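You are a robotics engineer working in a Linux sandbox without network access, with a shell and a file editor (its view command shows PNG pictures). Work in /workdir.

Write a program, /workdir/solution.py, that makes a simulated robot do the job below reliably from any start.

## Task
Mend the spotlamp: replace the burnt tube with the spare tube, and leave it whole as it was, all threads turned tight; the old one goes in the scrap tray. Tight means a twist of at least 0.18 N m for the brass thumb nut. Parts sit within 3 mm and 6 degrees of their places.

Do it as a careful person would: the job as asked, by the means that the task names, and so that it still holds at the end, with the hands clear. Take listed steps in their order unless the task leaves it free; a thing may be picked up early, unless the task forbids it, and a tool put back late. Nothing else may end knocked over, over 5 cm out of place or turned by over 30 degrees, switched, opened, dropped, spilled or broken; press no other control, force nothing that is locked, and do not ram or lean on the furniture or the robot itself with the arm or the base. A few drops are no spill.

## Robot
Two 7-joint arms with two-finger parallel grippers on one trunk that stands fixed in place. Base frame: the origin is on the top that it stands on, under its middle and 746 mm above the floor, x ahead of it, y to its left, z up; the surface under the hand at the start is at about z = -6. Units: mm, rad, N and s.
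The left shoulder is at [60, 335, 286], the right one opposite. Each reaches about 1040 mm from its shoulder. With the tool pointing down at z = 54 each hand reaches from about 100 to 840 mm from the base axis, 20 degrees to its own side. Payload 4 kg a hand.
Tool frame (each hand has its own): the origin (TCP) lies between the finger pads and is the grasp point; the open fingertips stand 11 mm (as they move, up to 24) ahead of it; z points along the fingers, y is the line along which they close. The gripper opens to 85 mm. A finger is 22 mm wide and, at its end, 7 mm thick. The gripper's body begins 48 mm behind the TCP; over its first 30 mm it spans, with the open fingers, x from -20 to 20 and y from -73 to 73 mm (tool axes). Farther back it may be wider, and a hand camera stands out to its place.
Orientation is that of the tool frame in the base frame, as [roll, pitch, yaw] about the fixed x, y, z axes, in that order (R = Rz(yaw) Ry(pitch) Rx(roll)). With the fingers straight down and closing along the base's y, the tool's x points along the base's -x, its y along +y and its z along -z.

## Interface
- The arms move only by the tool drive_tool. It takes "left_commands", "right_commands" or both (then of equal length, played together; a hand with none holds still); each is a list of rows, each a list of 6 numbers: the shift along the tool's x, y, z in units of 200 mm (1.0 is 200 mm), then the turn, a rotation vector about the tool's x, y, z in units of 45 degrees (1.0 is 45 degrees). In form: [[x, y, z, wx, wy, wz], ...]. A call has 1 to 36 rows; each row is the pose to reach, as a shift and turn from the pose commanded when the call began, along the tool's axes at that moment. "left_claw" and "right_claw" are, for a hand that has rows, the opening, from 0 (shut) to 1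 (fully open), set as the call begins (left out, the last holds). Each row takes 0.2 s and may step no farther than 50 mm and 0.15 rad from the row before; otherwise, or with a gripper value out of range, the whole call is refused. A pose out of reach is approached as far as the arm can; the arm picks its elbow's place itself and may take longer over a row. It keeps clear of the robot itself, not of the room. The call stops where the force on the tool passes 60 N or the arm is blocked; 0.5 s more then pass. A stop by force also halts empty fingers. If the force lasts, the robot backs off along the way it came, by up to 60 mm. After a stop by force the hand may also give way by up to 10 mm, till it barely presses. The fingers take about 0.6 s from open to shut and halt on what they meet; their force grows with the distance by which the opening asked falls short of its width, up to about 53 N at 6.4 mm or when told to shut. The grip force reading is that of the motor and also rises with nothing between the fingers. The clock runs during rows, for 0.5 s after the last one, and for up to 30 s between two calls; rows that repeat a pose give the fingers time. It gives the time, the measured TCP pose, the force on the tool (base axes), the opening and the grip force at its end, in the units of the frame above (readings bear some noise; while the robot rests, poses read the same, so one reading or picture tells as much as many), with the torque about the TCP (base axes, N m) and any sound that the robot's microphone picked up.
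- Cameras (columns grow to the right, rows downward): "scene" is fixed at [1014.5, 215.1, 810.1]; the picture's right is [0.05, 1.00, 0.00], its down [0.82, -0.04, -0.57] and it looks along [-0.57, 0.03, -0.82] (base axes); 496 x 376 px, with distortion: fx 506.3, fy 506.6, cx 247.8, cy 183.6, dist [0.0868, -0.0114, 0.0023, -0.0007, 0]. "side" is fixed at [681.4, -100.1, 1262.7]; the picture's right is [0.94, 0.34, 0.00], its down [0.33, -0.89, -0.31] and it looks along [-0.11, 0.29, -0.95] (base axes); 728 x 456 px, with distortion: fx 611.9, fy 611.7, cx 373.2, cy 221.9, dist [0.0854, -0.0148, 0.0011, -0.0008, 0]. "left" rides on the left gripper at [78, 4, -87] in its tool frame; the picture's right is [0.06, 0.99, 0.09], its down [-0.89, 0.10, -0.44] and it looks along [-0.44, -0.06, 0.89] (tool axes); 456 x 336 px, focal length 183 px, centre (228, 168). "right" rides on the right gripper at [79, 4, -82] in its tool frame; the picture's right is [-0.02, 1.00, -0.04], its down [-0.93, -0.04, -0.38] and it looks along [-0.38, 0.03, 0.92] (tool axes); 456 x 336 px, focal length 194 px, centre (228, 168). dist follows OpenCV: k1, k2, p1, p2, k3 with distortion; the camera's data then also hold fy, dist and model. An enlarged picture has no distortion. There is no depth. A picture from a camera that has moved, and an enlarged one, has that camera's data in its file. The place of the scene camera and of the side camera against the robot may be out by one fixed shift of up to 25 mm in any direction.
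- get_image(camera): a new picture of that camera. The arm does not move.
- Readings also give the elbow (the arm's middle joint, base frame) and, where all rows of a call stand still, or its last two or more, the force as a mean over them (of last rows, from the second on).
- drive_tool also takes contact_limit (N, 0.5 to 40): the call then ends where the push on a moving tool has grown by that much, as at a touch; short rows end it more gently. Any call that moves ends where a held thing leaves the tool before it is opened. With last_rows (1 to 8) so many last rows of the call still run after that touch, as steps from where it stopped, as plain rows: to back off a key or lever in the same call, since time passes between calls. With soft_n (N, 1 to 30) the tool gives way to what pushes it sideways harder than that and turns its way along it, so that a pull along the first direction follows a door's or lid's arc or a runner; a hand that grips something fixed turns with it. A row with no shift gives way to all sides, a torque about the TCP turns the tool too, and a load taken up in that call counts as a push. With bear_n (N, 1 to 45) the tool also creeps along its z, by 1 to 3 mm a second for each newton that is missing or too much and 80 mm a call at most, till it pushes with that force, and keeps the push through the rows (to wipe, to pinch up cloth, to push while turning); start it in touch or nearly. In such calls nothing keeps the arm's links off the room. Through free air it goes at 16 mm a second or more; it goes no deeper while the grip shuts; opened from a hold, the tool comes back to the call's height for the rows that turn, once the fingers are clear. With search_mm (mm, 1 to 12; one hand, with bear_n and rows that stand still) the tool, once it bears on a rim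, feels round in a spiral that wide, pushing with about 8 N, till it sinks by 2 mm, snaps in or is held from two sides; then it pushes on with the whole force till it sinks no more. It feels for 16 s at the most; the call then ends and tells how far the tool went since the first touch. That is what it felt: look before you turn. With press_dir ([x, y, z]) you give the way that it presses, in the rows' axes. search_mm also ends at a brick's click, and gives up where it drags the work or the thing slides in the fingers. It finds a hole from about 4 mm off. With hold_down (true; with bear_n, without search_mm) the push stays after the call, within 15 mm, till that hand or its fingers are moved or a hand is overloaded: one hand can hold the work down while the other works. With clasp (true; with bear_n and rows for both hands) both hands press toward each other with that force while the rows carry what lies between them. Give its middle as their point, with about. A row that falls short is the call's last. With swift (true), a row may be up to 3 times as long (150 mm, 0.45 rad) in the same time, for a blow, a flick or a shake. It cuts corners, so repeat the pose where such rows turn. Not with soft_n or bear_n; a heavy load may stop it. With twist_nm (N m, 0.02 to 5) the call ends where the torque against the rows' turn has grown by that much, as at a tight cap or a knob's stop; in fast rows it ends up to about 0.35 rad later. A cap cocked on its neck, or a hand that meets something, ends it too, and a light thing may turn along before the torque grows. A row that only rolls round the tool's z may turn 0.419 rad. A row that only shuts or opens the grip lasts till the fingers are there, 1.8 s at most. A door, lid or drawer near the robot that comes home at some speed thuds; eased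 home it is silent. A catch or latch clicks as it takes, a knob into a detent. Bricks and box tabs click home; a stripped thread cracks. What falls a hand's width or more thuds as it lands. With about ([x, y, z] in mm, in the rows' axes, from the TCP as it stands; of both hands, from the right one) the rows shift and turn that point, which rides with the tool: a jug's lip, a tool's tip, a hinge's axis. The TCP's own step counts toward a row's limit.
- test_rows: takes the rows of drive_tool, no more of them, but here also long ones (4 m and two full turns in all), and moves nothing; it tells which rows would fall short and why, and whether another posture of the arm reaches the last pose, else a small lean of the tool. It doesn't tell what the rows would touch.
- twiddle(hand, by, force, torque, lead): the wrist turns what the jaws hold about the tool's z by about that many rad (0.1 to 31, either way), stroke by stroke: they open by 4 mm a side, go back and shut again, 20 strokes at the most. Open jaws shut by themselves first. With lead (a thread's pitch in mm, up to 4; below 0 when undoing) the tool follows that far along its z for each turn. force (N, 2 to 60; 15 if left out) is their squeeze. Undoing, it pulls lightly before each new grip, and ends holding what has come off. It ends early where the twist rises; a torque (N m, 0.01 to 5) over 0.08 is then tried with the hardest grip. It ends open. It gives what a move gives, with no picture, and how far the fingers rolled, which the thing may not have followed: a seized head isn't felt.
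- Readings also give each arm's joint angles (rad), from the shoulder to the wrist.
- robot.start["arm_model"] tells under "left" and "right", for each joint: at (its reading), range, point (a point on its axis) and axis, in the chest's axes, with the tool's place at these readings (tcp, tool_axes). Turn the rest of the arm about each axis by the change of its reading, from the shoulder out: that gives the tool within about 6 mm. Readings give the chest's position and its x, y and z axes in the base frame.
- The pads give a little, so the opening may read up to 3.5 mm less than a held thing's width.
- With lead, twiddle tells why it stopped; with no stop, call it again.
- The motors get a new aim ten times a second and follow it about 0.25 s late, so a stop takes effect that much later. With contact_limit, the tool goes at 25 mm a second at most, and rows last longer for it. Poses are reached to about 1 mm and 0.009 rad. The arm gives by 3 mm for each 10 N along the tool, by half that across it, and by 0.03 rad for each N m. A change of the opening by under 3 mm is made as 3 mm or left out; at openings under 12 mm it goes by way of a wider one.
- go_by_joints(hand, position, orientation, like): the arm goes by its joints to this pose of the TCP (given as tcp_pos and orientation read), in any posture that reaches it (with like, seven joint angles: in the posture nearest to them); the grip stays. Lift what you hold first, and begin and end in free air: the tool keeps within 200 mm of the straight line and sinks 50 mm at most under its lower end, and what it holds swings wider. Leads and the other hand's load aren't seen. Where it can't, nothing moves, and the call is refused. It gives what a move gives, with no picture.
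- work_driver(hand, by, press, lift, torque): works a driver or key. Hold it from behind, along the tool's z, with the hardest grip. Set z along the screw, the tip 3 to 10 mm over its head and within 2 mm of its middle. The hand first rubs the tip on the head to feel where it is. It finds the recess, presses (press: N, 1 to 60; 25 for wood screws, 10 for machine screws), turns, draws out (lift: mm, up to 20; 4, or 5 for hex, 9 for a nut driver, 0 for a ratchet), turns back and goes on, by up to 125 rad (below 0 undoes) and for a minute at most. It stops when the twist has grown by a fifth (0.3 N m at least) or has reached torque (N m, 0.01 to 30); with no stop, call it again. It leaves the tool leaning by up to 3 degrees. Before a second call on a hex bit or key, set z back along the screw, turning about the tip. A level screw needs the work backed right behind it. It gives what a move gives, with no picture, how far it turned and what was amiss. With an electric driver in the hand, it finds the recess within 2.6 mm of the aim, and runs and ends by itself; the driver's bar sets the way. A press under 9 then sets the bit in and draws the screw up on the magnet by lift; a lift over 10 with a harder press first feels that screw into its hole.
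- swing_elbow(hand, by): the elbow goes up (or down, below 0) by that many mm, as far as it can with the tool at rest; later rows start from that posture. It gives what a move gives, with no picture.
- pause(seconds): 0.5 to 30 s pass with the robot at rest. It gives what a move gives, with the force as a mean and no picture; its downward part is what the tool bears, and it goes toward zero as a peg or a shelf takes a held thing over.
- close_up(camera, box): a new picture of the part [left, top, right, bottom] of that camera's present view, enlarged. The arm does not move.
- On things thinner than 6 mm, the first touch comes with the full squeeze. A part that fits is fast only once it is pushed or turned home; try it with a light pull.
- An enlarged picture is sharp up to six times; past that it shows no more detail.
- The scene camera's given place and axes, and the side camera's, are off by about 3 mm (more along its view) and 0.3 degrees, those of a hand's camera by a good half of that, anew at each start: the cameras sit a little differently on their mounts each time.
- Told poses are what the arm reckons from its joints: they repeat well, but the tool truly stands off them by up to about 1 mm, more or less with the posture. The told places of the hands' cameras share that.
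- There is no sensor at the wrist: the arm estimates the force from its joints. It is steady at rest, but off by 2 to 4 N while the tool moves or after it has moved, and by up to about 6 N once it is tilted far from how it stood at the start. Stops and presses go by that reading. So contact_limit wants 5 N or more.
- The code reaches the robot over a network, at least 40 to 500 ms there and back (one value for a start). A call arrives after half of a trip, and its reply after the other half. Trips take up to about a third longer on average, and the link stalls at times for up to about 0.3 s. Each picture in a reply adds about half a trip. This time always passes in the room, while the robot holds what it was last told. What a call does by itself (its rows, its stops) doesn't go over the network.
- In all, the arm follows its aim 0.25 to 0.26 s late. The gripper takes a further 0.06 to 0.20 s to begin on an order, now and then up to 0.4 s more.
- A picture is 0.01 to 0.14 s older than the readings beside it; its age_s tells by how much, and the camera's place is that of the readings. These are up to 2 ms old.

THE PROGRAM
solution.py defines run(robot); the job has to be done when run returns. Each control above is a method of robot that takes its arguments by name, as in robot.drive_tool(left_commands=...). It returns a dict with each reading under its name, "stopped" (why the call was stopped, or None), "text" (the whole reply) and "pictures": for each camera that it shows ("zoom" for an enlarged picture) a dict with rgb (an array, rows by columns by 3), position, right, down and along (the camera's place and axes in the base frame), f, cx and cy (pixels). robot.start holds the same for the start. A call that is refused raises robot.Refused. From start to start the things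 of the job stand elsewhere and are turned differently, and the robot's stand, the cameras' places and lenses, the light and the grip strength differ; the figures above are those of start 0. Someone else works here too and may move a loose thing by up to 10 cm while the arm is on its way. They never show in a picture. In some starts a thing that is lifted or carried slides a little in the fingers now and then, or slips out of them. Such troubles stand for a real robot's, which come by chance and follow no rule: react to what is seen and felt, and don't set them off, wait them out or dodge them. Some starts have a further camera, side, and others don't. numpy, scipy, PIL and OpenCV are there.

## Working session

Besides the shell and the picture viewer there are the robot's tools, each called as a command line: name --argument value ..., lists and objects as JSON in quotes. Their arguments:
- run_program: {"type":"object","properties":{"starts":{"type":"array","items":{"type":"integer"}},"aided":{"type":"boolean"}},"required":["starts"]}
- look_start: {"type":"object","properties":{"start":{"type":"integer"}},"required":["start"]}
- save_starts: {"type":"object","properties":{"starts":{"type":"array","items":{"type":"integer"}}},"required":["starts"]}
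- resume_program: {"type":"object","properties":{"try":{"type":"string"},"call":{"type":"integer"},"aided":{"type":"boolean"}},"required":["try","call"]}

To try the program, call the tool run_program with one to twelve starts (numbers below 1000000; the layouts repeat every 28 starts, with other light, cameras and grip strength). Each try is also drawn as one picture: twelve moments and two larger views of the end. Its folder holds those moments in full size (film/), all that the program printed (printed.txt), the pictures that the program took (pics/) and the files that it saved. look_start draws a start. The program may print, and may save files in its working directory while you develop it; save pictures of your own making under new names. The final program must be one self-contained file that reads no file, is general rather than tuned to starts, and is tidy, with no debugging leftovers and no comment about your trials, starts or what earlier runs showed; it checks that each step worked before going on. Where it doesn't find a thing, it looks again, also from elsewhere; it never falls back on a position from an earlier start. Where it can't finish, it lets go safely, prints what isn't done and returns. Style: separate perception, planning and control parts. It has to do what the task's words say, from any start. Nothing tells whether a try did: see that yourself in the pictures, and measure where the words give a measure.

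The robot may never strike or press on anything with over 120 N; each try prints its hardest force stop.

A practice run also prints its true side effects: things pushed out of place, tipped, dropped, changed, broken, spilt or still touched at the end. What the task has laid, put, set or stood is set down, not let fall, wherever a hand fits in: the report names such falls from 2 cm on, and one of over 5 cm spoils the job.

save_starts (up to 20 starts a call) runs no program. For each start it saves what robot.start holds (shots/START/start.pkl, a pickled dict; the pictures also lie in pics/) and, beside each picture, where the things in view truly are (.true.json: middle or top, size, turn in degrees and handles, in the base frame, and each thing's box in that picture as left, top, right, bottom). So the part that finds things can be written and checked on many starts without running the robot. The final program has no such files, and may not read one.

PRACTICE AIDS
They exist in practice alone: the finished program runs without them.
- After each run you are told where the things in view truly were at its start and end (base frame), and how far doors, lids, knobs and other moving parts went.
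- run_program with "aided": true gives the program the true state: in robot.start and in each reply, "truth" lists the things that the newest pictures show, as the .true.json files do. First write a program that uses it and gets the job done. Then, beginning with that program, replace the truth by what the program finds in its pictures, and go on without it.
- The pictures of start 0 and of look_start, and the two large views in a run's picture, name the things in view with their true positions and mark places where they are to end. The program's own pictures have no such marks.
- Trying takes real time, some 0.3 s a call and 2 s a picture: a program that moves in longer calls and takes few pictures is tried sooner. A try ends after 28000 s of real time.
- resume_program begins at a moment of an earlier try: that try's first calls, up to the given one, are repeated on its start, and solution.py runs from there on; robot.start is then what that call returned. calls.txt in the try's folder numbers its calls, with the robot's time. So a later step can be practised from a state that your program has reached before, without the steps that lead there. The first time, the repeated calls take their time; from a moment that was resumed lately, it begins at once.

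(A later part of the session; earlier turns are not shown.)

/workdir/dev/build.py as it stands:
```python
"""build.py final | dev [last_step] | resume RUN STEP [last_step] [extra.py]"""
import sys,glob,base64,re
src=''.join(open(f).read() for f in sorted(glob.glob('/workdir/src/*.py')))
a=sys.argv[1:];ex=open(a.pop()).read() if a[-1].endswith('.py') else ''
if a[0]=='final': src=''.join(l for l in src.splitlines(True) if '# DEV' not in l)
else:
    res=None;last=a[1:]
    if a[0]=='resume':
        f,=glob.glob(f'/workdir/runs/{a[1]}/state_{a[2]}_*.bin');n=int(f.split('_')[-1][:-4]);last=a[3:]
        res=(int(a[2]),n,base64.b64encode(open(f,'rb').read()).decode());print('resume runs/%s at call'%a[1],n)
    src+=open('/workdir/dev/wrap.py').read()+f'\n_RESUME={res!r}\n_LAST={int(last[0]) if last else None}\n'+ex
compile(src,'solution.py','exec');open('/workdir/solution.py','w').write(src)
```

```bash
cd /workdir && wc -l src/*.py && cat src/h_job.py
```

```text
  126 src/a_geometry.py
  258 src/b_vision.py
  150 src/c_shapes.py
  210 src/d_find.py
  233 src/f_plan.py
  136 src/g_hand.py
  573 src/h_job.py
 1686 total
# ======================================================================================
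# Control: getting to know the place
# ======================================================================================

HIGH = 370.   # a height of the TCP from which the hand clears all that stands on the table
MOUNT_PLAY = (2, 2, 6, 0.004, 0.004, 0.004)


def rise(hand):
    hand.travel(Pose(at_height(hand.pose.p, max(HIGH, hand.pose.p[2])), hand.pose.R))


def park(hand):
    """Take an arm out of the other one's way."""
    rest = SHOULDERS[hand.side] * (1, 1.5, 1) + (230, 0, 130)
    rise(hand)
    hand.travel(Pose(rest, tool_axes(azimuth(hand.side, rest) + 2 * np.sign(hand.wrist))))


def lamp_guesses(robot, hands, pictures):
    """Where the lamp may be: by the pictures at hand, then with the arms aside, then from the hands."""
    def guesses(views):
        return [pose for pose in guess_lamps(views) if pose.p[0] > 200 and norm(pose.p) < 900][:2]

    yield from guesses([View(picture) for picture in pictures.values()])
    for hand in hands.values():
        park(hand)
    fixed = [camera for camera in robot.start["pictures"] if camera not in hands]
    yield from guesses([View(robot.get_image(camera=camera)["pictures"][camera]) for camera in fixed])
    for hand, share in product(hands.values(), (1., 0.2)):
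        point = vec(520, share * SHOULDERS[hand.side][1], 0)
        take_over(hands, hand.side).travel(hand.viewpoint(point, 460, azimuth(hand.side, point)))
        yield from guesses([hand.look_wide()])


def take_over(hands, side):
    """Get one hand ready high over the table, with the other one parked."""
    for hand in hands.values():
        if hand.side != side:
            park(hand)
    rise(hands[side])
    return hands[side]


def sight_lamp(robot, hands, pictures):
    """Find the lamp; returns the hand that is to do the job, a first fit and the view that gave it."""
    for guess in lamp_guesses(robot, hands, pictures):
        hand = take_over(hands, choose_side(guess))
        top = guess((0, 0, NUT_SEAT))
        hand.travel(hand.viewpoint(top, 360, azimuth(hand.side, top) + np.copysign(2.2, hand.wrist)))
        view = hand.look(top, 150)
        fit = fit_shut_lamp(guess, view)
        trace("sight", guess.p, fit.pose.p, fit.scale, fit.support)  # DEV
        if fit.support > 0.55:
            return hand, fit, view
    raise Trouble("the lamp is not to be found")


def look_round(hand, top):
    """Pairs of pictures all round the lamp, and of the table between the lamp and the robot."""
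    way, near, pairs = np.sign(hand.wrist), at_height(0.55 * top, top[2]), [hand.look_in_depth()]
    for point, angle in ((near, 0.8), (top + 110 * towards(azimuth(hand.side, top)), 0.), (near, -0.8), (top, -2.2)):
        hand.travel(hand.viewpoint(point, 370, azimuth(hand.side, point) + way * angle))
        pairs.append(hand.look_in_depth())
    return pairs


def calibrate(hand, bench, fit, views):
    """Look at the lamp from four sides; from that, its pose and size and the error of the hand's camera."""
    top, way = fit.pose((0, 0, NUT_SEAT * fit.scale)), np.sign(hand.wrist)
    out = azimuth(hand.side, top)
    views = views + [hand.look(top, 120)]
    for angle, lean in ((2.3, way * towards(out)), (0.78, towards(out - np.pi / 2)),
                        (-0.78, -way * towards(out)), (-2.3, np.zeros(3))):
        poses = [hand.viewpoint(top, 175, out + way * angle, size * lean) for size in (0.3, 0., -0.3)]
        hand.travel(max(poses, key=lambda pose: min(bench.clearance(pose), 30)))
        views += [hand.look(fit.pose((GRILLE.corners(*span) + GRILLE.seat * UP) * fit.scale), 8)
                  for span in ((-1, -0.3), (0.3, 1))]
    for reach in (7, 3):
        fit = fit_shape(SHUT_LAMP, fit.pose, fit.scale, views, (15, 15, 15, FIXED, FIXED, 0.2), reach,
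                        stretch=0.05, mount_play=MOUNT_PLAY)
    trace("lamp", SHUT_LAMP, fit.pose, fit, 1, views); trace(fit.scale, views[0].mount)  # DEV
    if fit.support < 0.72:
        raise Trouble("the pictures of the lamp do not agree")
    hand.mount = views[0].mount
    return fit


# ======================================================================================
# Control: finding, taking and putting parts
# ======================================================================================

@dataclass(eq=False)
class Part:
    name: str
    kind: Kind
    fitted: bool = False      # whether it sits in the lamp
    seat: tuple = (0., 0.)    # where it belongs there
    pose: Pose = None         # where it was last seen or left
    aside: Pose = None        # its place on the table while the lamp is open


class Fitter:
    """The working hand's skills. Each checks its outcome and raises Trouble where that is amiss."""

    def __init__(self, hand, bench, lamp, parts):
        self.hand, self.bench, self.lamp, self.scale, self.parts = hand, bench, lamp, bench.scale, parts
        self.table = lamp.p[2]
        self.busy = None   # the part that is being handled, till it lies where it should
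        self.held = None   # its pose in the tool's frame, while the fingers have it

    def seat_of(self, part, z=None):
        return Pose(self.lamp(vec(*part.seat, part.kind.seat if z is None else z) * self.scale), self.lamp.R)

    def holds(self, kind):
        return abs(self.hand.opening - kind.width * self.scale) < 2.4 and self.hand.reading("grasp_force") > 5

    def fly(self, target, opening=None):
        """Go to a pose over and round what stands on the table."""
        hand, balls = self.hand, HAND_BALLS
        if self.held is not None:
            rim = np.vstack([self.busy.kind.corners(-share, share) for share in (1, 0.33)]) * (1, 1, 0) * self.scale
            balls = np.vstack([balls, np.c_[self.held(rim), np.full(len(rim), self.busy.kind.rest)]])
        path = self.bench.route(hand.wrist, hand.pose, target, balls, self.lamp, 45 if self.held is None else 30)
        gap = min(self.bench.clearance(pose, balls) for pose in path); gap < 20 and trace("GAP", gap)  # DEV
        hand.follow(path, opening)

    # ---- looking

    def go_over(self, point, distance, yaw=None, slant=0.25):
        """Put the camera over a point, along or against the yaw if one is given. False if there is no room."""
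        hand = self.hand
        headings = azimuth(hand.side, point) + np.arange(-2, 2.1, 0.5) if yaw is None else (yaw, yaw + np.pi)
        tool = min((hand.viewpoint(point, distance + extra, heading, slant=slant)
                    for heading, extra in product(headings, (0, 50, 120))),
                   key=lambda pose: self.bench.awkwardness(pose) + norm(pose.p - point) + 300 * norm(pose.R[:2, 2]))
        if self.bench.clearance(tool) < 0:
            return False
        self.fly(tool, WIDE_OPEN if self.held is None else None)
        return True

    def pictures_of(self, kind, pose):
        spans = [(-1, 1)] if kind.round or kind is TRAY else [(-1, -0.2), (0.2, 1)]
        return [self.hand.look(pose(kind.corners(*span) * self.scale)) for span in spans]

    def guesses(self, part):
        """Where a part may be: where it was, then wherever pictures from farther and farther off show one."""
        kind, hand = part.kind, self.hand
        out = azimuth(hand.side, self.lamp.p)
        feet = [self.table + (kind.seat if part.fitted else kind.rest) * self.scale]
        outlooks = [(self.lamp.p + 210 * towards(out + angle), 430, out + angle, 380) for angle in (0, 1, -1)]
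        outlooks.append((0.55 * self.lamp.p, 430, None, 380))
        if part.pose is not None:
            yield part.pose
            outlooks = [(part.pose.p, 270, None, 150), (part.pose.p, 400, out + 1.5, 300)] + outlooks
            if part is self.busy and self.bench.by_lamp(self.lamp, 100, part.pose.p):
                feet += [self.table + z * self.scale for z in (kind.seat, kind.seat + 14)]
        twins = [other.pose for other in self.parts if other is not part and other.kind is kind and other.pose]
        for centre, distance, yaw, radius in outlooks:
            if self.go_over(centre, distance, yaw):
                view = hand.look_wide()
                for foot in feet:
                    places = guess_places(kind, self.scale, view, foot, centre, radius)
                    yield from [pose for pose in places if all(apart(pose.p, twin.p) > 15 for twin in twins)][:2]

    def locate(self, part):
        """Measure where a part lies now; returns the pictures that show it."""
        kind = part.kind
        for guess in self.guesses(part):
            point = guess((0, 0, kind.top * self.scale))
            if self.go_over(point, 150, slant=0.) if kind.round else self.go_over(point, 175, guess.yaw):
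                views = self.pictures_of(kind, guess)
                pose = recognise(kind, guess, self.scale, views)
                if pose is not None:
                    part.pose = pose.facing((part.pose or pose).R[:, 0])
                    return views
        raise Trouble(f"the {part.name} is not to be found")

    def locate_lamp(self, topmost, by_studs=False):
        """Measure the lamp by its topmost part and, where they are bare, more closely by its studs."""
        topmost.pose = self.seat_of(topmost)
        views = self.locate(topmost)
        self.lamp = level(at_height(topmost.pose.p, self.table), topmost.pose.yaw)
        if by_studs:
            self.lamp = self.measure_studs((-STUD_X, STUD_X)) or self.lamp
        for part in self.parts:
            if part.fitted and part is not topmost:
                part.pose = self.seat_of(part)
        return views

    def measure_studs(self, ends):
        """The lamp's pose by the tops of one stud or both, if they show where they should."""
        views = [self.hand.look(self.lamp(vec(x, 0, STUD_TOP) * self.scale)) for x in ends]
        play = (3, 3, 0.1, FIXED, FIXED, 0.03 if len(ends) > 1 else FIXED)
        fit = max((fit_shape(STUDS, self.lamp.shifted(offset), self.scale, views, play, 1.)
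                   for offset in product((0, -1.2, 1.2), (0, -1.2, 1.2), (0,))), key=lambda f: f.snugness)
        trace("studs", STUDS, self.lamp, fit, fit.snugness, views)  # DEV
        return fit.pose if fit.snugness > 0.45 else None

    def check_hold(self):
        """See how the part lies in the fingers now."""
        hand, kind = self.hand, self.busy.kind
        if not self.holds(kind):
            raise Trouble(f"the {self.busy.name} has left the fingers")
        guess, tips = hand.pose * self.held, hand.pose((0, 0, 18))
        facing, pivot = guess.facing(hand.pose.R[:, 0]), guess.inverse()(tips)
        views = [hand.look(facing(kind.corners(*span) * self.scale), 14)
                 for span in ([(-1, 1)] if kind.round else [(-1, 0.2), (0.5, 1)])]
        pose = recognise(kind, guess, self.scale, views, kind.slack, pivot)
        if pose is None:
            raise Trouble(f"the {self.busy.name} does not show in the fingers as it should")
        trace("held", (hand.pose.inverse() * pose).p - self.held.p, np.degrees(turn_of(hand.pose.R.T @ pose.R @ self.held.R.T)))  # DEV
        self.held = hand.pose.inverse() * pose

    # ---- taking and putting

    def reach_for(self, part, tool):
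        """Bring the open fingers round a part, with a last look that it still lies there."""
        hand, kind = self.hand, part.kind
        gap = 3 if kind.tubular and part.fitted else 7
        way = tool.R[:, 2]
        self.fly(tool.shifted(-32 * way), kind.width * self.scale + 2 * gap)
        hand.trim(tool.shifted(-32 * way), [(0, 0, 20)], 0.7, 4)
        seen = recognise(kind, part.pose, self.scale, self.pictures_of(kind, part.pose), (4, 4, 0.3) + (FIXED,) * 3, least=0.5)
        if seen is None or apart(seen.p, part.pose.p) > 3:
            raise Trouble(f"the {part.name} is no longer where it was")
        if self.press_on(tool, way, 0.) > 3.5:
            raise Trouble(f"the fingers met something on their way to the {part.name}")
        hand.trim(tool.shifted(way * min((hand.pose.p - tool.p) @ way, 0)), [(0, 0, 20)], 0.5, 6)

    def press_on(self, tool, way, beyond, stride=4.):
        """Go toward a pose, and a little beyond it, till the tool bears. Returns how far short it ends."""
        hand, short = self.hand, (tool.p - self.hand.pose.p) @ way
        for _ in range(4):
            slow = min(short + beyond, 2 * beyond)
            stopped = hand.slide(way, [(short + beyond - slow, stride), (slow, 1.)])
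            before, short = short, (tool.p - hand.pose.p) @ way
< truncated lines 264-285 >
...elf.hand.pose.p[2] + max(self.table + STUD_TOP * self.scale + 6 - foot[2] if over_studs else 22, 8)
        for _ in range(3):
            stopped = self.hand.slide(UP, [(height - self.hand.pose.p[2], 5)], 12)
            if not self.holds(part.kind):
                raise Trouble(f"the {part.name} has left the fingers")
            if not stopped:
                return
        self.let_go()
        raise Trouble(f"the {part.name} sticks")

    def bring_over(self, goal, height):
        """Carry the held part over its goal and see how it is held; returns the tool's pose at the goal."""
        kind = self.busy.kind
        self.fly(self.bench.choose_put(kind, self.held, goal, self.lamp)[0].shifted(height * UP))
        self.check_hold()
        return self.bench.choose_put(kind, self.held, goal, self.lamp)[0]

    def set_down(self, place):
        """Lower the held part onto a place and let go of it, unless something is in the way there."""
        tool = self.bring_over(place, 46)
        self.hand.travel(tool.shifted(36 * UP), stride=8)
        if self.press_on(tool, -UP, 7., 5.) > 4:
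            self.hand.travel(tool.shifted(46 * UP), stride=8)
            return False
        self.let_go()
        return True

    def let_go(self, gap=6.):
        hand, part = self.hand, self.busy
        part.pose, self.held = hand.pose * self.held, None
        hand.set_fingers(part.kind.width * self.scale + 2 * gap)
        self.back_off()

    def back_off(self):
        self.hand.travel(self.hand.pose * Pose(-30 * UP, np.eye(3)), stride=10)

    def lay_aside(self):
        """Lay the held part at its place on the table, or at another if that one is taken."""
        part = self.busy
        others = [(other.kind, pose) for other in self.parts if other is not part
                  for pose in [other.aside if other.fitted else other.pose] if pose is not None]
        if part.aside is not None and self.bench.by_lamp(self.lamp, 20, part.aside(part.kind.corners())).any():
            part.aside = None
        for _ in range(3):
            part.aside = part.aside or self.bench.lay_out([part.kind], self.lamp, others)[0]
            if self.set_down(part.aside):
                self.busy = None
                return
            others.append((NUT, part.aside))
            part.aside = None
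        raise Trouble(f"there is no free place for the {part.name}")

    def recover(self):
        """After a mishap, get the hand empty and the part in hand, or astray on the lamp, onto the table."""
        hand, part = self.hand, self.busy
        if self.held is not None and self.holds(part.kind):
            self.lift(part, self.held)
            return self.lay_aside()
        if self.held is not None:
            lost, self.held = hand.pose * self.held, None
            ground = part.kind.seat if self.bench.by_lamp(self.lamp, 0, lost.p) else part.kind.rest
            part.pose = level(at_height(lost.p, self.table + ground * self.scale), lost.yaw)
        hand.set_fingers(hand.opening + 8)
        self.back_off()
        if part is not None:
            self.locate(part)
            if part.pose.p[2] > self.table + 25:
                self.take(part, part.aside or self.seat_of(part))
                self.lay_aside()
        self.busy = None


# ======================================================================================
# Control: the job
# ======================================================================================

TRIES = 5
TWISTS = (0.3, 0.25, 0.21)   # N m: the nuts are tightened to the first of these that the pads can pass on
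NUT_PILOT = 6.               # how far a nut drops onto its stud before the threads meet


class Job:
    def __init__(self, robot):
        self.robot, self.fitter = robot, None
        self.hands = {side: Hand(robot, side) for side in SHOULDERS}
        self.pictures = robot.start["pictures"]
        self.nuts = [Part("far thumb nut", NUT, True, (STUD_X, 0)), Part("near thumb nut", NUT, True, (-STUD_X, 0))]
        self.plates = [Part("safety grille", GRILLE, True), Part("filter screen", SCREEN, True),
                       Part("tube retainer", RETAINER, True)]
        self.housing, self.tray = Part("lamp housing", HOUSING, True), Part("scrap tray", TRAY)
        self.burnt, self.spare = Part("burnt tube", BURNT, True), Part("spare tube", SPARE)

    def steps(self):
        """What is to be done, in order, as (words, method, arguments)."""
        return [("find the lamp, the spare tube and the scrap tray", self.survey),
                *((f"take off the {nut.name}", self.undo_nut, nut) for nut in self.nuts),
                *((f"take off the {plate.name}", self.lift_off, plate) for plate in self.plates),
                ("put the burnt tube in the scrap tray", self.scrap_burnt),
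                ("fit the spare tube", self.fit_spare),
                *((f"put back the {plate.name}", self.put_back, plate) for plate in self.plates[::-1]),
                *((f"screw the {nut.name} tight", self.do_up_nut, nut) for nut in self.nuts)]

    def persist(self, step, *arguments):
        """Do a step, with new tries after mishaps. Returns whether it got done."""
        for attempt in range(TRIES):
            try:
                if attempt and self.fitter:
                    self.fitter.recover()
                step(*arguments)
                return True
            except (Trouble, self.robot.Refused) as trouble:
                print(f"Setback: {trouble}.")
                trace("SETBACK", trouble)  # DEV
        return False

    def withdraw(self):
        """Set down what the hand still holds, open it and take it clear of the work."""
        fitter = self.fitter
        if fitter is None:
            return
        hand = fitter.hand
        with suppress(Trouble, self.robot.Refused):
            if fitter.held is not None:
                fitter.lay_aside()
        with suppress(Trouble, self.robot.Refused):
            if fitter.held is not None:
                hand.slide(-UP, [(hand.pose.p[2] - fitter.table, 3)])
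                fitter.let_go()
            hand.set_fingers(hand.opening + 6)
            rise(hand)

    def locate_lamp(self):
        topmost = next(part for part in self.plates + [self.housing] if part.fitted)
        return self.fitter.locate_lamp(topmost, self.spare.fitted and not any(nut.fitted for nut in self.nuts))

    def survey(self):
        pictures, self.pictures, self.fitter = self.pictures, {}, None
        hand, fit, view = sight_lamp(self.robot, self.hands, pictures)
        pairs = look_round(hand, fit.pose((0, 0, NUT_SEAT)))
        hand.light = np.median([pair[0].light for pair in pairs])
        fit = calibrate(hand, Bench(hand.side, pairs, fit.pose, fit.scale), fit, [view])
        for view in sum(pairs, ()):
            view.remount(hand.mount)
        lamp = level(fit.pose.p, fit.pose.yaw).facing(fit.pose.p - SHOULDERS[hand.side])
        bench, loose = Bench(hand.side, pairs, lamp, fit.scale), self.plates + self.nuts
        self.fitter = Fitter(hand, bench, lamp, loose + [self.burnt, self.spare, self.tray])
        for part in (self.spare, self.tray):
            self.fitter.locate(part)
        obstacles = [(part.kind, part.pose) for part in (self.spare, self.tray)]
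        for part, place in zip(loose, bench.lay_out([part.kind for part in loose], lamp, obstacles)):
            part.aside = place
        trace("aside", [(p.aside.p[:2].round(), round(np.degrees(p.aside.yaw))) for p in loose], "tall", bench.tall.n)  # DEV

    def grasp_nut(self, nut):
        """Bring the open fingers round a nut on its stud, without turning the wrist."""
        fitter = self.fitter
        self.locate_lamp()
        fitter.locate(nut)
        if apart(nut.pose.p, fitter.seat_of(nut).p) > 5:
            raise Trouble("the lamp has been moved")
        fitter.reach_for(nut, level(nut.pose.p, fitter.hand.heading) * grip_on(NUT, fitter.scale, 0.))

    def turn_nut(self, nut, by, force, torque):
        """Turn a nut till something ends that, and set the hand upright again in between."""
        hand = self.fitter.hand
        for _ in range(4):
            ended = hand.twiddle(by, force, torque)
            if ended:
                return ended
            upright = Pose(at_height(nut.pose.p, hand.pose.p[2]), tool_axes(hand.heading))
            hand.trim(upright, [(0, 0, 20), (0, 0, -40)], 0.6, 5)
        return "it turns on and on"

    def undo_nut(self, nut):
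        fitter = self.fitter
        if nut.fitted:
            self.grasp_nut(nut)
            ended = self.turn_nut(nut, -17., 50., 0.6)
            if not fitter.holds(NUT):
                if "nothing" in ended or "left the" in ended:
                    fitter.busy, nut.fitted = nut, False
                raise Trouble(f"the {nut.name} did not come off in the fingers: {ended}")
            fitter.lift(nut, grip_on(NUT, fitter.scale, 0.).inverse())
            fitter.lay_aside()

    def lift_off(self, plate):
        if plate.fitted:
            self.locate_lamp()
            self.fitter.take(plate, plate.aside)
            self.fitter.lay_aside()

    def scrap_burnt(self):
        fitter, burnt, tray = self.fitter, self.burnt, self.tray

        def bed():
            return level(at_height(tray.pose.p, fitter.table + (TRAY_FLOOR + TUBE_RADIUS) * fitter.scale), tray.pose.yaw)

        if burnt.fitted:
            views = self.locate_lamp()
            seat = burnt_seat(fitter.lamp, fitter.scale, views)
            if seat is None:
                raise Trouble("none of the tubes looks burnt")
            burnt.seat = self.spare.seat = (0., seat)
            burnt.pose = fitter.seat_of(burnt)
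        else:
            fitter.locate(burnt)
        fitter.take(burnt, bed())
        fitter.locate(tray)
        if not fitter.set_down(bed()):
            raise Trouble("something is in the way in the scrap tray")
        fitter.locate(burnt)
        fitter.locate(tray)
        ends = tray.pose.inverse()(burnt.pose(BURNT.corners() * fitter.scale)) / fitter.scale
        if (np.abs(ends) > (TRAY_X, TRAY_Y, TRAY_TOP - 5)).any():
            raise Trouble("the burnt tube does not lie in the scrap tray")
        fitter.busy = None

    def lower_into(self, tool, above, span):
        """From just over what it must pass, lower the held part till it bears. Returns how far short that is."""
        fitter, hand = self.fitter, self.fitter.hand
        hand.travel(tool.shifted(above * UP), stride=5)
        hand.trim(tool.shifted(above * UP), fitter.held([(span, 0, 0), (-span, 0, 0)]), 0.4)
        return fitter.press_on(tool, -UP, 5., 2.)

    def check_seated(self, part):
        """Let go of a part that feels home, and see that it is."""
        fitter = self.fitter
        fitter.let_go(2.5 if part.kind.tubular else 6.)
        fitter.locate(part)
        ends = vec(part.kind.half[0], 0, 0) * [[1], [-1]] if part.kind.tubular else part.kind.corners()
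        off = norm(part.pose.facing(fitter.lamp.R[:, 0])(ends) - fitter.seat_of(part)(ends), axis=1).max()
        trace("off", off)  # DEV
        if off > 2.8:
            raise Trouble(f"the {part.name} lies {off:.0f} mm off its seat")
        fitter.busy, part.fitted = None, True

    def fit_spare(self):
        fitter, spare = self.fitter, self.spare
        fitter.locate(spare)
        fitter.take(spare, fitter.seat_of(spare))
        self.locate_lamp()
        above = (BLOCK_TOP - SEAT_Z + TUBE_RADIUS) * fitter.scale + 2
        for nudge in (0., -0.7, 0.7):
            fitter.bring_over(fitter.seat_of(spare), above + 40)
            views = fitter.pictures_of(HOUSING, fitter.lamp)
            lamp = recognise(HOUSING, fitter.lamp, fitter.scale, views, least=0.55)
            if lamp is None:
                raise Trouble("the lamp has been moved")
            fitter.lamp = lamp
            goal = fitter.seat_of(spare).shifted(nudge * lamp.R[:, 0])
            if self.lower_into(fitter.bench.choose_put(SPARE, fitter.held, goal, lamp)[0], above, TUBE_HALF) < 2.5:
                return self.check_seated(spare)
            fitter.lift(spare, fitter.held)
        raise Trouble("the spare tube does not go into its seat")

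    def put_back(self, plate):
        fitter = self.fitter
        self.locate_lamp()
        fitter.locate(plate)
        goal, above = fitter.seat_of(plate), (STUD_TOP - plate.kind.seat) * fitter.scale + 2.5
        fitter.take(plate, goal)
        for nudge in (0., -0.9, 0.9):
            tool = fitter.bring_over(goal.shifted(nudge * goal.R[:, 0]), above + 24)
            if abs(self.lower_into(tool, above, STUD_X)) < 2.5:
                return self.check_seated(plate)
            fitter.lift(plate, fitter.held)
        raise Trouble(f"the {plate.name} does not go onto the studs")

    def start_nut(self, nut):
        """Set a nut on its stud, so far that the threads meet."""
        fitter, hand = self.fitter, self.fitter.hand
        self.locate_lamp()
        nut.pose = level(at_height(nut.pose.p, fitter.table), 0.)
        fitter.locate(nut)
        fitter.take(nut, fitter.seat_of(nut))
        for _ in range(3):
            fitter.go_over(fitter.seat_of(nut, STUD_TOP).p, 150, slant=0.)
            lamp = fitter.measure_studs(nut.seat[:1])
            if lamp is None:
                raise Trouble("the lamp has been moved")
            fitter.lamp = lamp
            tool = fitter.bring_over(fitter.seat_of(nut, STUD_TOP - NUT_PILOT), NUT_PILOT + 26)
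            if 2.5 < self.lower_into(tool, NUT_PILOT + 2.5, 0.) < NUT_PILOT + 4:
                hand.drive([STILL] * 2, bear_n=8, search_mm=3)
            if fitter.holds(NUT) and abs(hand.pose.p[2] - tool.p[2]) < 2.5:
                nut.pose, nut.fitted = fitter.seat_of(nut), True
                fitter.busy = fitter.held = None
                return
            fitter.lift(nut, fitter.held)
        raise Trouble(f"the {nut.name} does not go onto its stud")

    def do_up_nut(self, nut):
        fitter, hand = self.fitter, self.fitter.hand
        self.undo_nut(nut)
        self.start_nut(nut)
        seated = hand.pose.p[2] - (STUD_TOP - NUT_PILOT - NUT_SEAT) * fitter.scale
        for twist in TWISTS:
            ended = self.turn_nut(nut, 15., 20., twist)
            trace("over seat", hand.pose.p[2] - seated)  # DEV
            if "nothing" in ended:
                fitter.busy, nut.fitted = nut, False
                break
            if "torque asked for" in ended and hand.pose.p[2] < seated + 2:
                print(f"The {nut.name} is tight at {twist} N m.")
                return fitter.back_off()
        raise Trouble(f"the {nut.name} did not come tight: {ended}")


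def run(robot):
    job = Job(robot)
    steps = job.steps()
    while steps and job.persist(*steps[0][1:]):
        steps.pop(0)
    job.withdraw()
    print("Not done: " + "; ".join(step[0] for step in steps) + "." if steps else "The spotlamp is mended.")
```

```bash
cd /workdir && cat src/g_hand.py src/f_plan.py
```

```text
# ======================================================================================
# Control: one arm with its gripper and camera
# ======================================================================================

TOUCH = 6.5   # N: a push that counts as a touch
WIDE_OPEN = 85.
STILL = Pose(np.zeros(3), np.eye(3))


class Hand:
    def __init__(self, robot, side):
        self.robot, self.side, self.reply = robot, side, robot.start
        self.mount, self.light = np.zeros(6), None
        self.lens = robot.start["pictures"].get(side) or robot.get_image(camera=side)["pictures"][side]
        first = View(self.lens)
        self.camera = self.pose.inverse() * Pose(first.eye, first.axes)

    def reading(self, name):
        return self.reply[f"{self.side}_{name}"]

    @property
    def pose(self):
        return Pose(vec(*self.reading("tcp_pos")), Rotation.from_euler("xyz", self.reading("orientation")).as_matrix())

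    @property
    def heading(self):
        return heading_and_lean(self.pose.R)[0]

    @property
    def opening(self):
        return self.reading("grip_width")

    @property
    def wrist(self):
        return self.reading("joint angles")[6] * (-1 if self.side == "left" else 1)

    def drive(self, steps, opening=None, **options):
        """Play poses that are given from the present aim. Returns why it stopped, if it did."""
        rows = [[float(x) for x in (*step.p / 200, *turn_of(step.R) / (np.pi / 4))] for step in steps]
        options[f"{self.side}_commands"] = rows
        if opening is not None:
            options[f"{self.side}_claw"] = float(np.clip(opening / WIDE_OPEN, 0, 1))
        self.reply = self.robot.drive_tool(**options)
        return self.reply["stopped"]

    def follow(self, path, opening=None):
        """Go along poses through free air."""
        poses = [self.pose]
        for pose in path:
            last = poses[-1]
            step = last.inverse() * pose
            count = int(max(norm(step.p) / 48, norm(turn_of(step.R)) / 0.145)) + 1
            poses += [last * step.part_way((k + 1) / count) for k in range(count)]
        while len(poses) > 1:
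            steps = [poses[0].inverse() * pose for pose in poses[1:37]]
            steps = list(takewhile(lambda s: norm(turn_of(s.R)) < 3, steps))
            stopped = self.drive(steps, opening)
            if stopped:
                raise Trouble(stopped)
            poses = poses[len(steps):]
        if norm(self.pose.p - path[-1].p) > 8:
            raise Trouble("the arm does not reach that far")

    def travel(self, target, opening=None, stride=45.):
        self.follow(path_through(self.side, stations(self.side, self.wrist, self.pose, target), stride), opening)

    def trim(self, target, points, tolerance, tries=10):
        """Nudge the tool till these points of it stand over their places at the target pose."""
        target = lean_into_reach(self.side, target)
        for attempt in range(tries):
            error = target(points) - self.pose(points)
            if norm(error[:, :2], axis=1).max() < tolerance * (1 + attempt / tries) and abs(error[:, 2].mean()) < 1:
                return
            stopped = self.drive([(self.pose.inverse() * target).part_way(0.7)] * 2)
            if stopped:
                raise Trouble(stopped)

    def slide(self, direction, legs, limit=TOUCH):
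        """Go straight by (distance, stride) legs, or till the tool meets something: then tell why."""
        marks, gone, start = [], 0., self.pose
        for distance, stride in legs:
            if distance > 0:
                marks += list(gone + np.linspace(0, distance, int(distance / stride) + 2)[1:])
                gone += distance
        poses = [start] + [lean_into_reach(self.side, start.shifted(mark * direction), reach=FULL_REACH + 2)
                           for mark in marks]
        for first in range(0, len(marks), 36):
            steps = [poses[first].inverse() * pose for pose in poses[first + 1:first + 37]]
            stopped = self.drive(steps, contact_limit=limit)
            if stopped:
                return stopped
        return None

    def set_fingers(self, opening):
        self.drive([STILL] * 3, opening)

    def twiddle(self, by, force, torque):
        """Turn a nut by finger strokes; returns why that ended early, or an empty text."""
        self.reply = self.robot.twiddle(hand=self.side, by=by, force=force, torque=torque,
                                        lead=float(np.copysign(PITCH, by)))
        return self.reply["stopped"] or ""

    def look(self, points=None, margin=10.):
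        """A picture from the hand's camera, enlarged onto the points if there are any."""
        if points is None:
            picture = self.robot.get_image(camera=self.side)["pictures"][self.side]
        else:
            camera = self.pose * self.camera
            whole = View(dict(self.lens, position=camera.p, right=camera.R[:, 0], down=camera.R[:, 1],
                              along=camera.R[:, 2]), self.mount)
            picture = self._enlarge(whole.box_round(points, margin))
        return View(picture, self.mount, self.pose, self.opening, self.light)

    def look_wide(self):
        """All that the camera sees, twice as fine as a plain picture: put together from its quarters."""
        rows, columns = (size // 2 for size in np.shape(self.lens["rgb"])[:2])
        tiles = [[self._enlarge([x, y, x + columns, y + rows]) for x in (0, columns)] for y in (0, rows)]
        rgb = np.vstack([np.hstack([tile["rgb"] for tile in row]) for row in tiles])
        return View(dict(tiles[0][0], rgb=rgb), self.mount, self.pose, self.opening, self.light)

    def look_in_depth(self):
        """Two plain pictures from places a little apart."""
        first = self.look()
        self.travel(self.pose.shifted(-35 * towards(azimuth(self.side, self.pose.p))))
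        return first, self.look()

    def _enlarge(self, box):
        return self.robot.close_up(camera=self.side, box=box)["pictures"]["zoom"]

    def viewpoint(self, point, distance, heading, lean=(0., 0., 0.), slant=0.25):
        """The tool's pose that has the point this far under the camera, and `slant` of that behind it."""
        R = tool_axes(heading, lean)
        tool = Pose(point - R @ (self.camera.p + vec(-slant, 0, 1) * distance), R)
        return lean_into_reach(self.side, tool, point, EASY_REACH)


# ======================================================================================
# Planning
# ======================================================================================

SHOULDERS = {"left": vec(60, 335, 286), "right": vec(60, -335, 286)}
WRIST_TO_TCP, LEAST_REACH, EASY_REACH, FULL_REACH = 309.5, 250., 712., 731.
HAND_BALLS = np.array([(0, 0, 0, 24), (0, 36, -45, 36), (0, -36, -45, 36), (82, 0, -102, 34),
                       (0, 0, -110, 48), (0, 0, -180, 48), (0, 0, -250, 48)], float)


def stretch_to(side, tool):
    """How far the wrist is from the shoulder with the tool at this pose."""
    return norm(tool.p - WRIST_TO_TCP * tool.R[:, 2] - SHOULDERS[side])


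def azimuth(side, point):
    return bearing(point - SHOULDERS[side])


def wrist_angle(side, tool):
    """The tool's heading against the arm's: the wrist's stops lie near a half turn."""
    return wrap(heading_and_lean(tool.R)[0] - azimuth(side, tool.p))


def lean_into_reach(side, tool, about=None, reach=FULL_REACH):
    """Lean the tool about a point by as little as brings the wrist within the arm's range."""
    about = tool((0, 0, 24)) if about is None else about
    axis = np.cross(towards(azimuth(side, about)), UP) * np.sign(stretch_to(side, tool) - 500)
    for _ in range(70):
        if LEAST_REACH <= stretch_to(side, tool) <= reach:
            break
        tool = tool.turned(0.0125 * axis, about)
    return tool


def choose_side(lamp):
    """The arm that reaches both nuts best."""
    return min(SHOULDERS, key=lambda side: max(apart(lamp((x, 0, 0)), SHOULDERS[side]) for x in (-STUD_X, STUD_X)))


def stations(side, wrist, start, target):
    """Two poses as (x, y, z, heading, lean), the way round between them that avoids the wrist's stops."""
    first, last = (np.hstack([pose.p, *heading_and_lean(pose.R)]) for pose in (start, target))
    swing = azimuth(side, target.p) - azimuth(side, start.p)
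    last[3] = first[3] + wrap(wrist + last[3] - first[3] - swing) - wrist + swing
    return first, last


def path_through(side, stops, stride=45.):
    """Poses along straight lines from station to station, with a short rest at each."""
    path = []
    for a, b in zip(stops, stops[1:]):
        step = b - a
        count = int(max(norm(step[:3]) / stride, (abs(step[3]) + norm(step[4:])) / 0.135)) + 1
        path += [*np.linspace(a, b, count + 1)[1:], b] if step.any() else []
    return [lean_into_reach(side, Pose(s[:3], tool_axes(s[3], s[4:]))) for s in path + [stops[-1]]]


def overlap(places, place, half, other_half):
    """At which of the places (rows of x, y and yaw) a rectangle meets another one at `place`."""
    offset = (places[:, 0] - place[0]) + 1j * (places[:, 1] - place[1])
    cos, sin = np.abs(np.cos(places[:, 2] - place[2])), np.abs(np.sin(places[:, 2] - place[2]))
    meets = np.ones(len(places), bool)
    for yaw, own, other in ((places[:, 2], half, other_half), (place[2], other_half, half)):
        local = offset * np.exp(-1j * yaw)
        meets &= np.abs(local.real) < own[0] + other[0] * cos + other[1] * sin
        meets &= np.abs(local.imag) < own[1] + other[0] * sin + other[1] * cos
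    return meets


def grip_on(kind, scale, heading, flank=1, along=0., pitch=0., roll=0.):
    """The tool's pose in the part's frame. Pitch raises the camera's side, roll goes round the part."""
    tips = vec(*kind.pinch) * (1, flank, 1) * scale + along * EX
    upright = Pose(tips + UP * tip_ahead(kind.width * scale), tool_axes(heading))
    return upright.turned(upright.R[:, 1] * pitch, along * EX).turned(EX * roll, along * EX)


class Bench:
    """What stands on the table and where it is bare; from that, the ways, grips and places for one arm."""

    def __init__(self, side, pairs, lamp, scale):
        self.side, self.scale, self.grid = side, scale, Grid(lamp.p, 700, 4.)
        self.low = bare_table([pair[0] for pair in pairs], self.grid, lamp) | self.by_lamp(lamp, 25)
        self.headroom = self.depth(self.low)
        tall = tall_things(pairs, lamp.p[2])
        self.tall = KDTree(tall[~self.by_lamp(lamp, 20, tall)])

    def by_lamp(self, lamp, margin, points=None):
        """Which points, or cells of the map, lie over the lamp or within a margin round it."""
        local = np.abs(lamp.inverse()(self.grid.points(0.) if points is None else points))
        return (local[..., :2] < np.multiply(HOUSING.half, self.scale) + margin).all(-1)

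    def depth(self, cells):
        """How far each cell lies inside the cells given; below zero, outside."""
        return self.grid.cell * (ndimage.distance_transform_edt(cells) - ndimage.distance_transform_edt(~cells))

    def read(self, layer, points):
        index = np.clip(self.grid.index(points), 0, self.grid.count - 1)
        return layer[index[..., 1], index[..., 0]]

    def clearance(self, tool, balls=HAND_BALLS):
        """The gap between the hand and the nearest tall thing."""
        return min((self.tall.query(tool(balls[:, :3]))[0] - balls[:, 3]).min(), 100)

    def route(self, wrist, start, target, balls, lamp, stride):
        """A way up, across and down on which the balls clear the lamp, low things and tall things."""
        first, last = stations(self.side, wrist, start, target)
        aside = np.r_[np.cross(unit(at_height(target.p - start.p, 0)), UP), np.zeros(4)]
        best = (np.inf, None)
        for detour, share in [(0, 0.5)] + list(product((0, -60, 60, -130, 130), (0.5, 0, 1))):
            middle = (first + last) / 2 + detour * aside
            middle[3] = first[3] + share * (last[3] - first[3])
            stops = np.array([first, last] if (detour, share) == (0, 0.5) else [first, middle, last])
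            height = 0.
            for pose in path_through(self.side, stops):
                centres = pose(balls[:, :3])
                ground = np.where(self.by_lamp(lamp, 25 + balls[:, 3:], centres), 94 * self.scale + 14, 46)
                height = max(height, (lamp.p[2] + ground + balls[:, 3] + pose.p[2] - centres[:, 2]).max())
            stops[stops[:, 2] < height - 3, 2] = height
            path = path_through(self.side, [first, *stops, last], stride)
            gaps = [self.clearance(pose, balls) for pose in path]
            lack = max(min(gaps[0], gaps[-1], 40) - 5 - min(gaps), 0)
            best = min(best, (10 * lack + len(path), path), key=lambda pair: pair[0])
            if not lack:
                break
        return best[1]

    def places_for(self, kind, lamp):
        """Where a part could lie, best first, as rows of x, y, yaw and cost."""
        shoulder = at_height(SHOULDERS[self.side], 0)
        room = self.depth(self.low & ~self.by_lamp(lamp, 40 if kind.round else 25))
        centres = self.grid.points(lamp.p[2])[::2, ::2].reshape(-1, 3)
        past_trunk = norm(np.linspace(shoulder, centres, 12), axis=2).min(0)
        centres = centres[(centres[:, 0] > 130) & (past_trunk > 175) & (self.read(room, centres) > 30)]
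        outline = np.array(list(product(np.linspace(-1, 1, 7), np.linspace(-1, 1, 4), [0.])))
        outline *= vec(*kind.half, 0) * self.scale
        pinches = vec(*kind.pinch) * [(1, 1, 0), (1, -1, 0)] * self.scale
        rows = []
        for twist in (0.,) if kind.round else np.radians(np.arange(-90, 91, 15)):
            turned = level((0, 0, 0), lamp.yaw + twist)
            gap = self.read(room, centres[:, None] + turned(outline)).min(1)
            spans = norm(centres[:, None] + turned(pinches) - shoulder, axis=2)
            cost = norm(centres - lamp.p, axis=1) + 40 * abs(twist) + 8 * np.maximum(35 - gap, 0)
            cost += 3 * np.maximum(115 - self.read(self.headroom, centres), 0)
            cost += 1.5 * np.maximum(LEAST_REACH + 35 - spans.min(1), 0)
            for share in (0.25, 0.5, 0.75):
                passing = lamp.p + share * (centres - lamp.p)
                swept = passing[:, None] + level((0, 0, 0), lamp.yaw + share * twist)(outline)
                cost += 4 * np.maximum(-self.read(self.headroom, swept), 0).max(1)
                cost += 2 * np.maximum(80 - self.read(self.headroom, passing), 0)
            fit = (gap > 10) & (spans.max(1) > LEAST_REACH + 5) & (spans.max(1) < EASY_REACH - 30)
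            rows.append(np.column_stack([centres[:, :2], np.full(len(cost), turned.yaw), cost])[fit])
        rows = np.concatenate(rows)
        return rows[np.argsort(rows[:, 3])]

    def clear_of(self, kind, places, others):
        """The places at which a part leaves room for the fingers beside the others, given as (kind, pose)."""
        for other, pose in others:
            halves = (np.multiply(k.half, self.scale) + (11 if k.half[1] > 20 else 20) for k in (kind, other))
            places = places[~overlap(places, (*pose.p[:2], pose.yaw), *halves)]
        return places

    def lay_out(self, kinds, lamp, obstacles):
        """Places for parts that are clear of each other and of the obstacles."""
        options = [self.clear_of(kind, self.places_for(kind, lamp), obstacles) for kind in kinds]
        for fineness in (16, 40, 90):
            layouts = []
            for ranks in product(np.linspace(0, 0.999, fineness) ** 2, repeat=min(2, len(kinds) - 1)):
                taken, total = [], 0.
                for kind, places, rank in zip_longest(kinds, options, ranks, fillvalue=0):
                    places = self.clear_of(kind, places, taken)
                    if not len(places):
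                        break
                    x, y, yaw, cost = places[int(rank * len(places))]
                    taken.append((kind, level((x, y, lamp.p[2] + kind.rest * self.scale), yaw)))
                    total += cost
                else:
                    layouts.append((total, [pose for _, pose in taken]))
            trace("layouts", fineness, len(layouts))  # DEV
            if layouts:
                return min(layouts, key=lambda pair: pair[0])[1]
        raise Trouble("there is no room on the table to lay the parts aside")

    def awkwardness(self, tool):
        """A cost for holding the tool so: out of reach, near the wrist's stops or close to something."""
        wrist = abs(wrist_angle(self.side, tool))
        stretch = stretch_to(self.side, tool.shifted(20 * UP))
        unknown_ground = np.clip(15 - self.read(self.headroom, tool(HAND_BALLS[1:4, :3])), 0, 80).sum()
        return (40 * max(stretch - EASY_REACH, LEAST_REACH + 10 - stretch, 0) + 10 * wrist + 600 * max(wrist - 2.1, 0)
                + 0.2 * unknown_ground + 0.2 * max(45 - self.clearance(tool), 0) ** 2)

    def choose_grip(self, kind, source, goal, lamp):
        """The grip that suits both taking the part and putting it at its goal."""
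        if kind.round:
            grips = [(grip_on(kind, self.scale, heading), 0.) for heading in np.radians(np.arange(0, 360, 30))]
        elif kind.tubular:
            rolls = (0.,) if self.by_lamp(lamp, 0, source.p) else np.arange(-0.48, 0.5, 0.08)
            grips = [(grip_on(kind, self.scale, heading, 1, along, pitch, roll),
                      abs(along) + 250 * abs(pitch) + 250 * abs(roll))
                     for heading, along, pitch, roll in product((0., np.pi), (0., -10., 10.),
                                                                np.arange(-0.32, 0.7, 0.08), rolls)]
        else:
            grips = [(grip_on(kind, self.scale, heading, flank), 0.) for heading in (0., np.pi) for flank in (1, -1)]
        best = (np.inf, None)
        for grip, price in sorted(grips, key=lambda pair: pair[1]):
            cost = price + self.strain(source * grip, lamp) if price < best[0] else np.inf
            if cost < best[0]:
                cost += self.choose_put(kind, grip.inverse(), goal, lamp)[1]
            best = min(best, (cost, grip), key=lambda pair: pair[0])
        return best[1]

    def choose_put(self, kind, held, goal, lamp):
        """The tool's pose that has the held part lie at its goal, and the cost of that pose."""
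        if kind.round:
            options = [(level(goal.p, yaw), 0.) for yaw in np.radians(np.arange(0, 360, 30))]
        elif kind.tubular:
            upright = -np.arctan2(held.R[2, 1], -held.R[2, 2])
            rolls = (0.,) if self.by_lamp(lamp, 0, goal.p) else np.arange(-0.5, 0.55, 0.1)
            options = [(Pose(way.p, way.R @ turn(EX * (upright + roll))), 250 * abs(roll))
                       for way in (goal, goal.half_turned()) for roll in rolls]
        else:
            options = [(goal, 0.)]
        tools = [(pose * held.inverse(), price) for pose, price in options]
        return min(((tool, price + self.strain(tool, lamp)) for tool, price in tools), key=lambda pair: pair[1])

    def strain(self, tool, lamp):
        """The awkwardness of a pose that is low enough for knuckles and camera to meet the lamp."""
        centres, radii = tool(HAND_BALLS[1:4, :3]), HAND_BALLS[1:4, 3]
        under = np.maximum(lamp.p[2] + 90 * self.scale + radii - centres[:, 2], 0)
        beside = self.by_lamp(lamp, radii[:, None], centres) & ~self.by_lamp(lamp, 5, tool((0, 0, 20)))
        return self.awkwardness(tool) + 5 * under[beside].sum()
```

```bash
cd /workdir && sed -n 228,262p src/h_job.py; python3 dev/build.py dev
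```

```text
            raise Trouble(f"the fingers met something on their way to the {part.name}")
        hand.trim(tool.shifted(way * min((hand.pose.p - tool.p) @ way, 0)), [(0, 0, 20)], 0.5, 6)

    def press_on(self, tool, way, beyond, stride=4.):
        """Go toward a pose, and a little beyond it, till the tool bears. Returns how far short it ends."""
        hand, short = self.hand, (tool.p - self.hand.pose.p) @ way
        for _ in range(4):
            slow = min(short + beyond, 2 * beyond)
            stopped = hand.slide(way, [(short + beyond - slow, stride), (slow, 1.)])
            before, short = short, (tool.p - hand.pose.p) @ way
            if self.held is not None and not self.holds(self.busy.kind):
                raise Trouble(f"the {self.busy.name} has left the fingers")
            if not stopped or short < 2 or before - short < 1.5:
                break
            stride = 1.5
        trace("short", short, (hand.pose.p - tool.p)[:2], bool(stopped))  # DEV
        return short

    def take(self, part, goal):
        """Pick a part up, with a grip that suits its goal, and lift it clear of the studs."""
        hand, kind = self.hand, part.kind
        self.reach_for(part, part.pose * self.bench.choose_grip(kind, part.pose, goal, self.lamp))
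        hand.set_fingers(kind.width * self.scale - 4 if kind.tubular else 0)
        if not self.holds(kind):
            raise Trouble(f"the fingers missed the {part.name}")
        self.lift(part, hand.pose.inverse() * part.pose)

    def lift(self, part, held):
        self.busy, self.held, part.fitted = part, held, False
        foot = (self.hand.pose * held).p
        over_studs = self.bench.by_lamp(self.lamp, 0, foot) and not part.kind.tubular
        height = self.hand.pose.p[2] + max(self.table + STUD_TOP * self.scale + 6 - foot[2] if over_studs else 22, 8)
        for _ in range(3):
            stopped = self.hand.slide(UP, [(height - self.hand.pose.p[2], 5)], 12)
            if not self.holds(part.kind):
```

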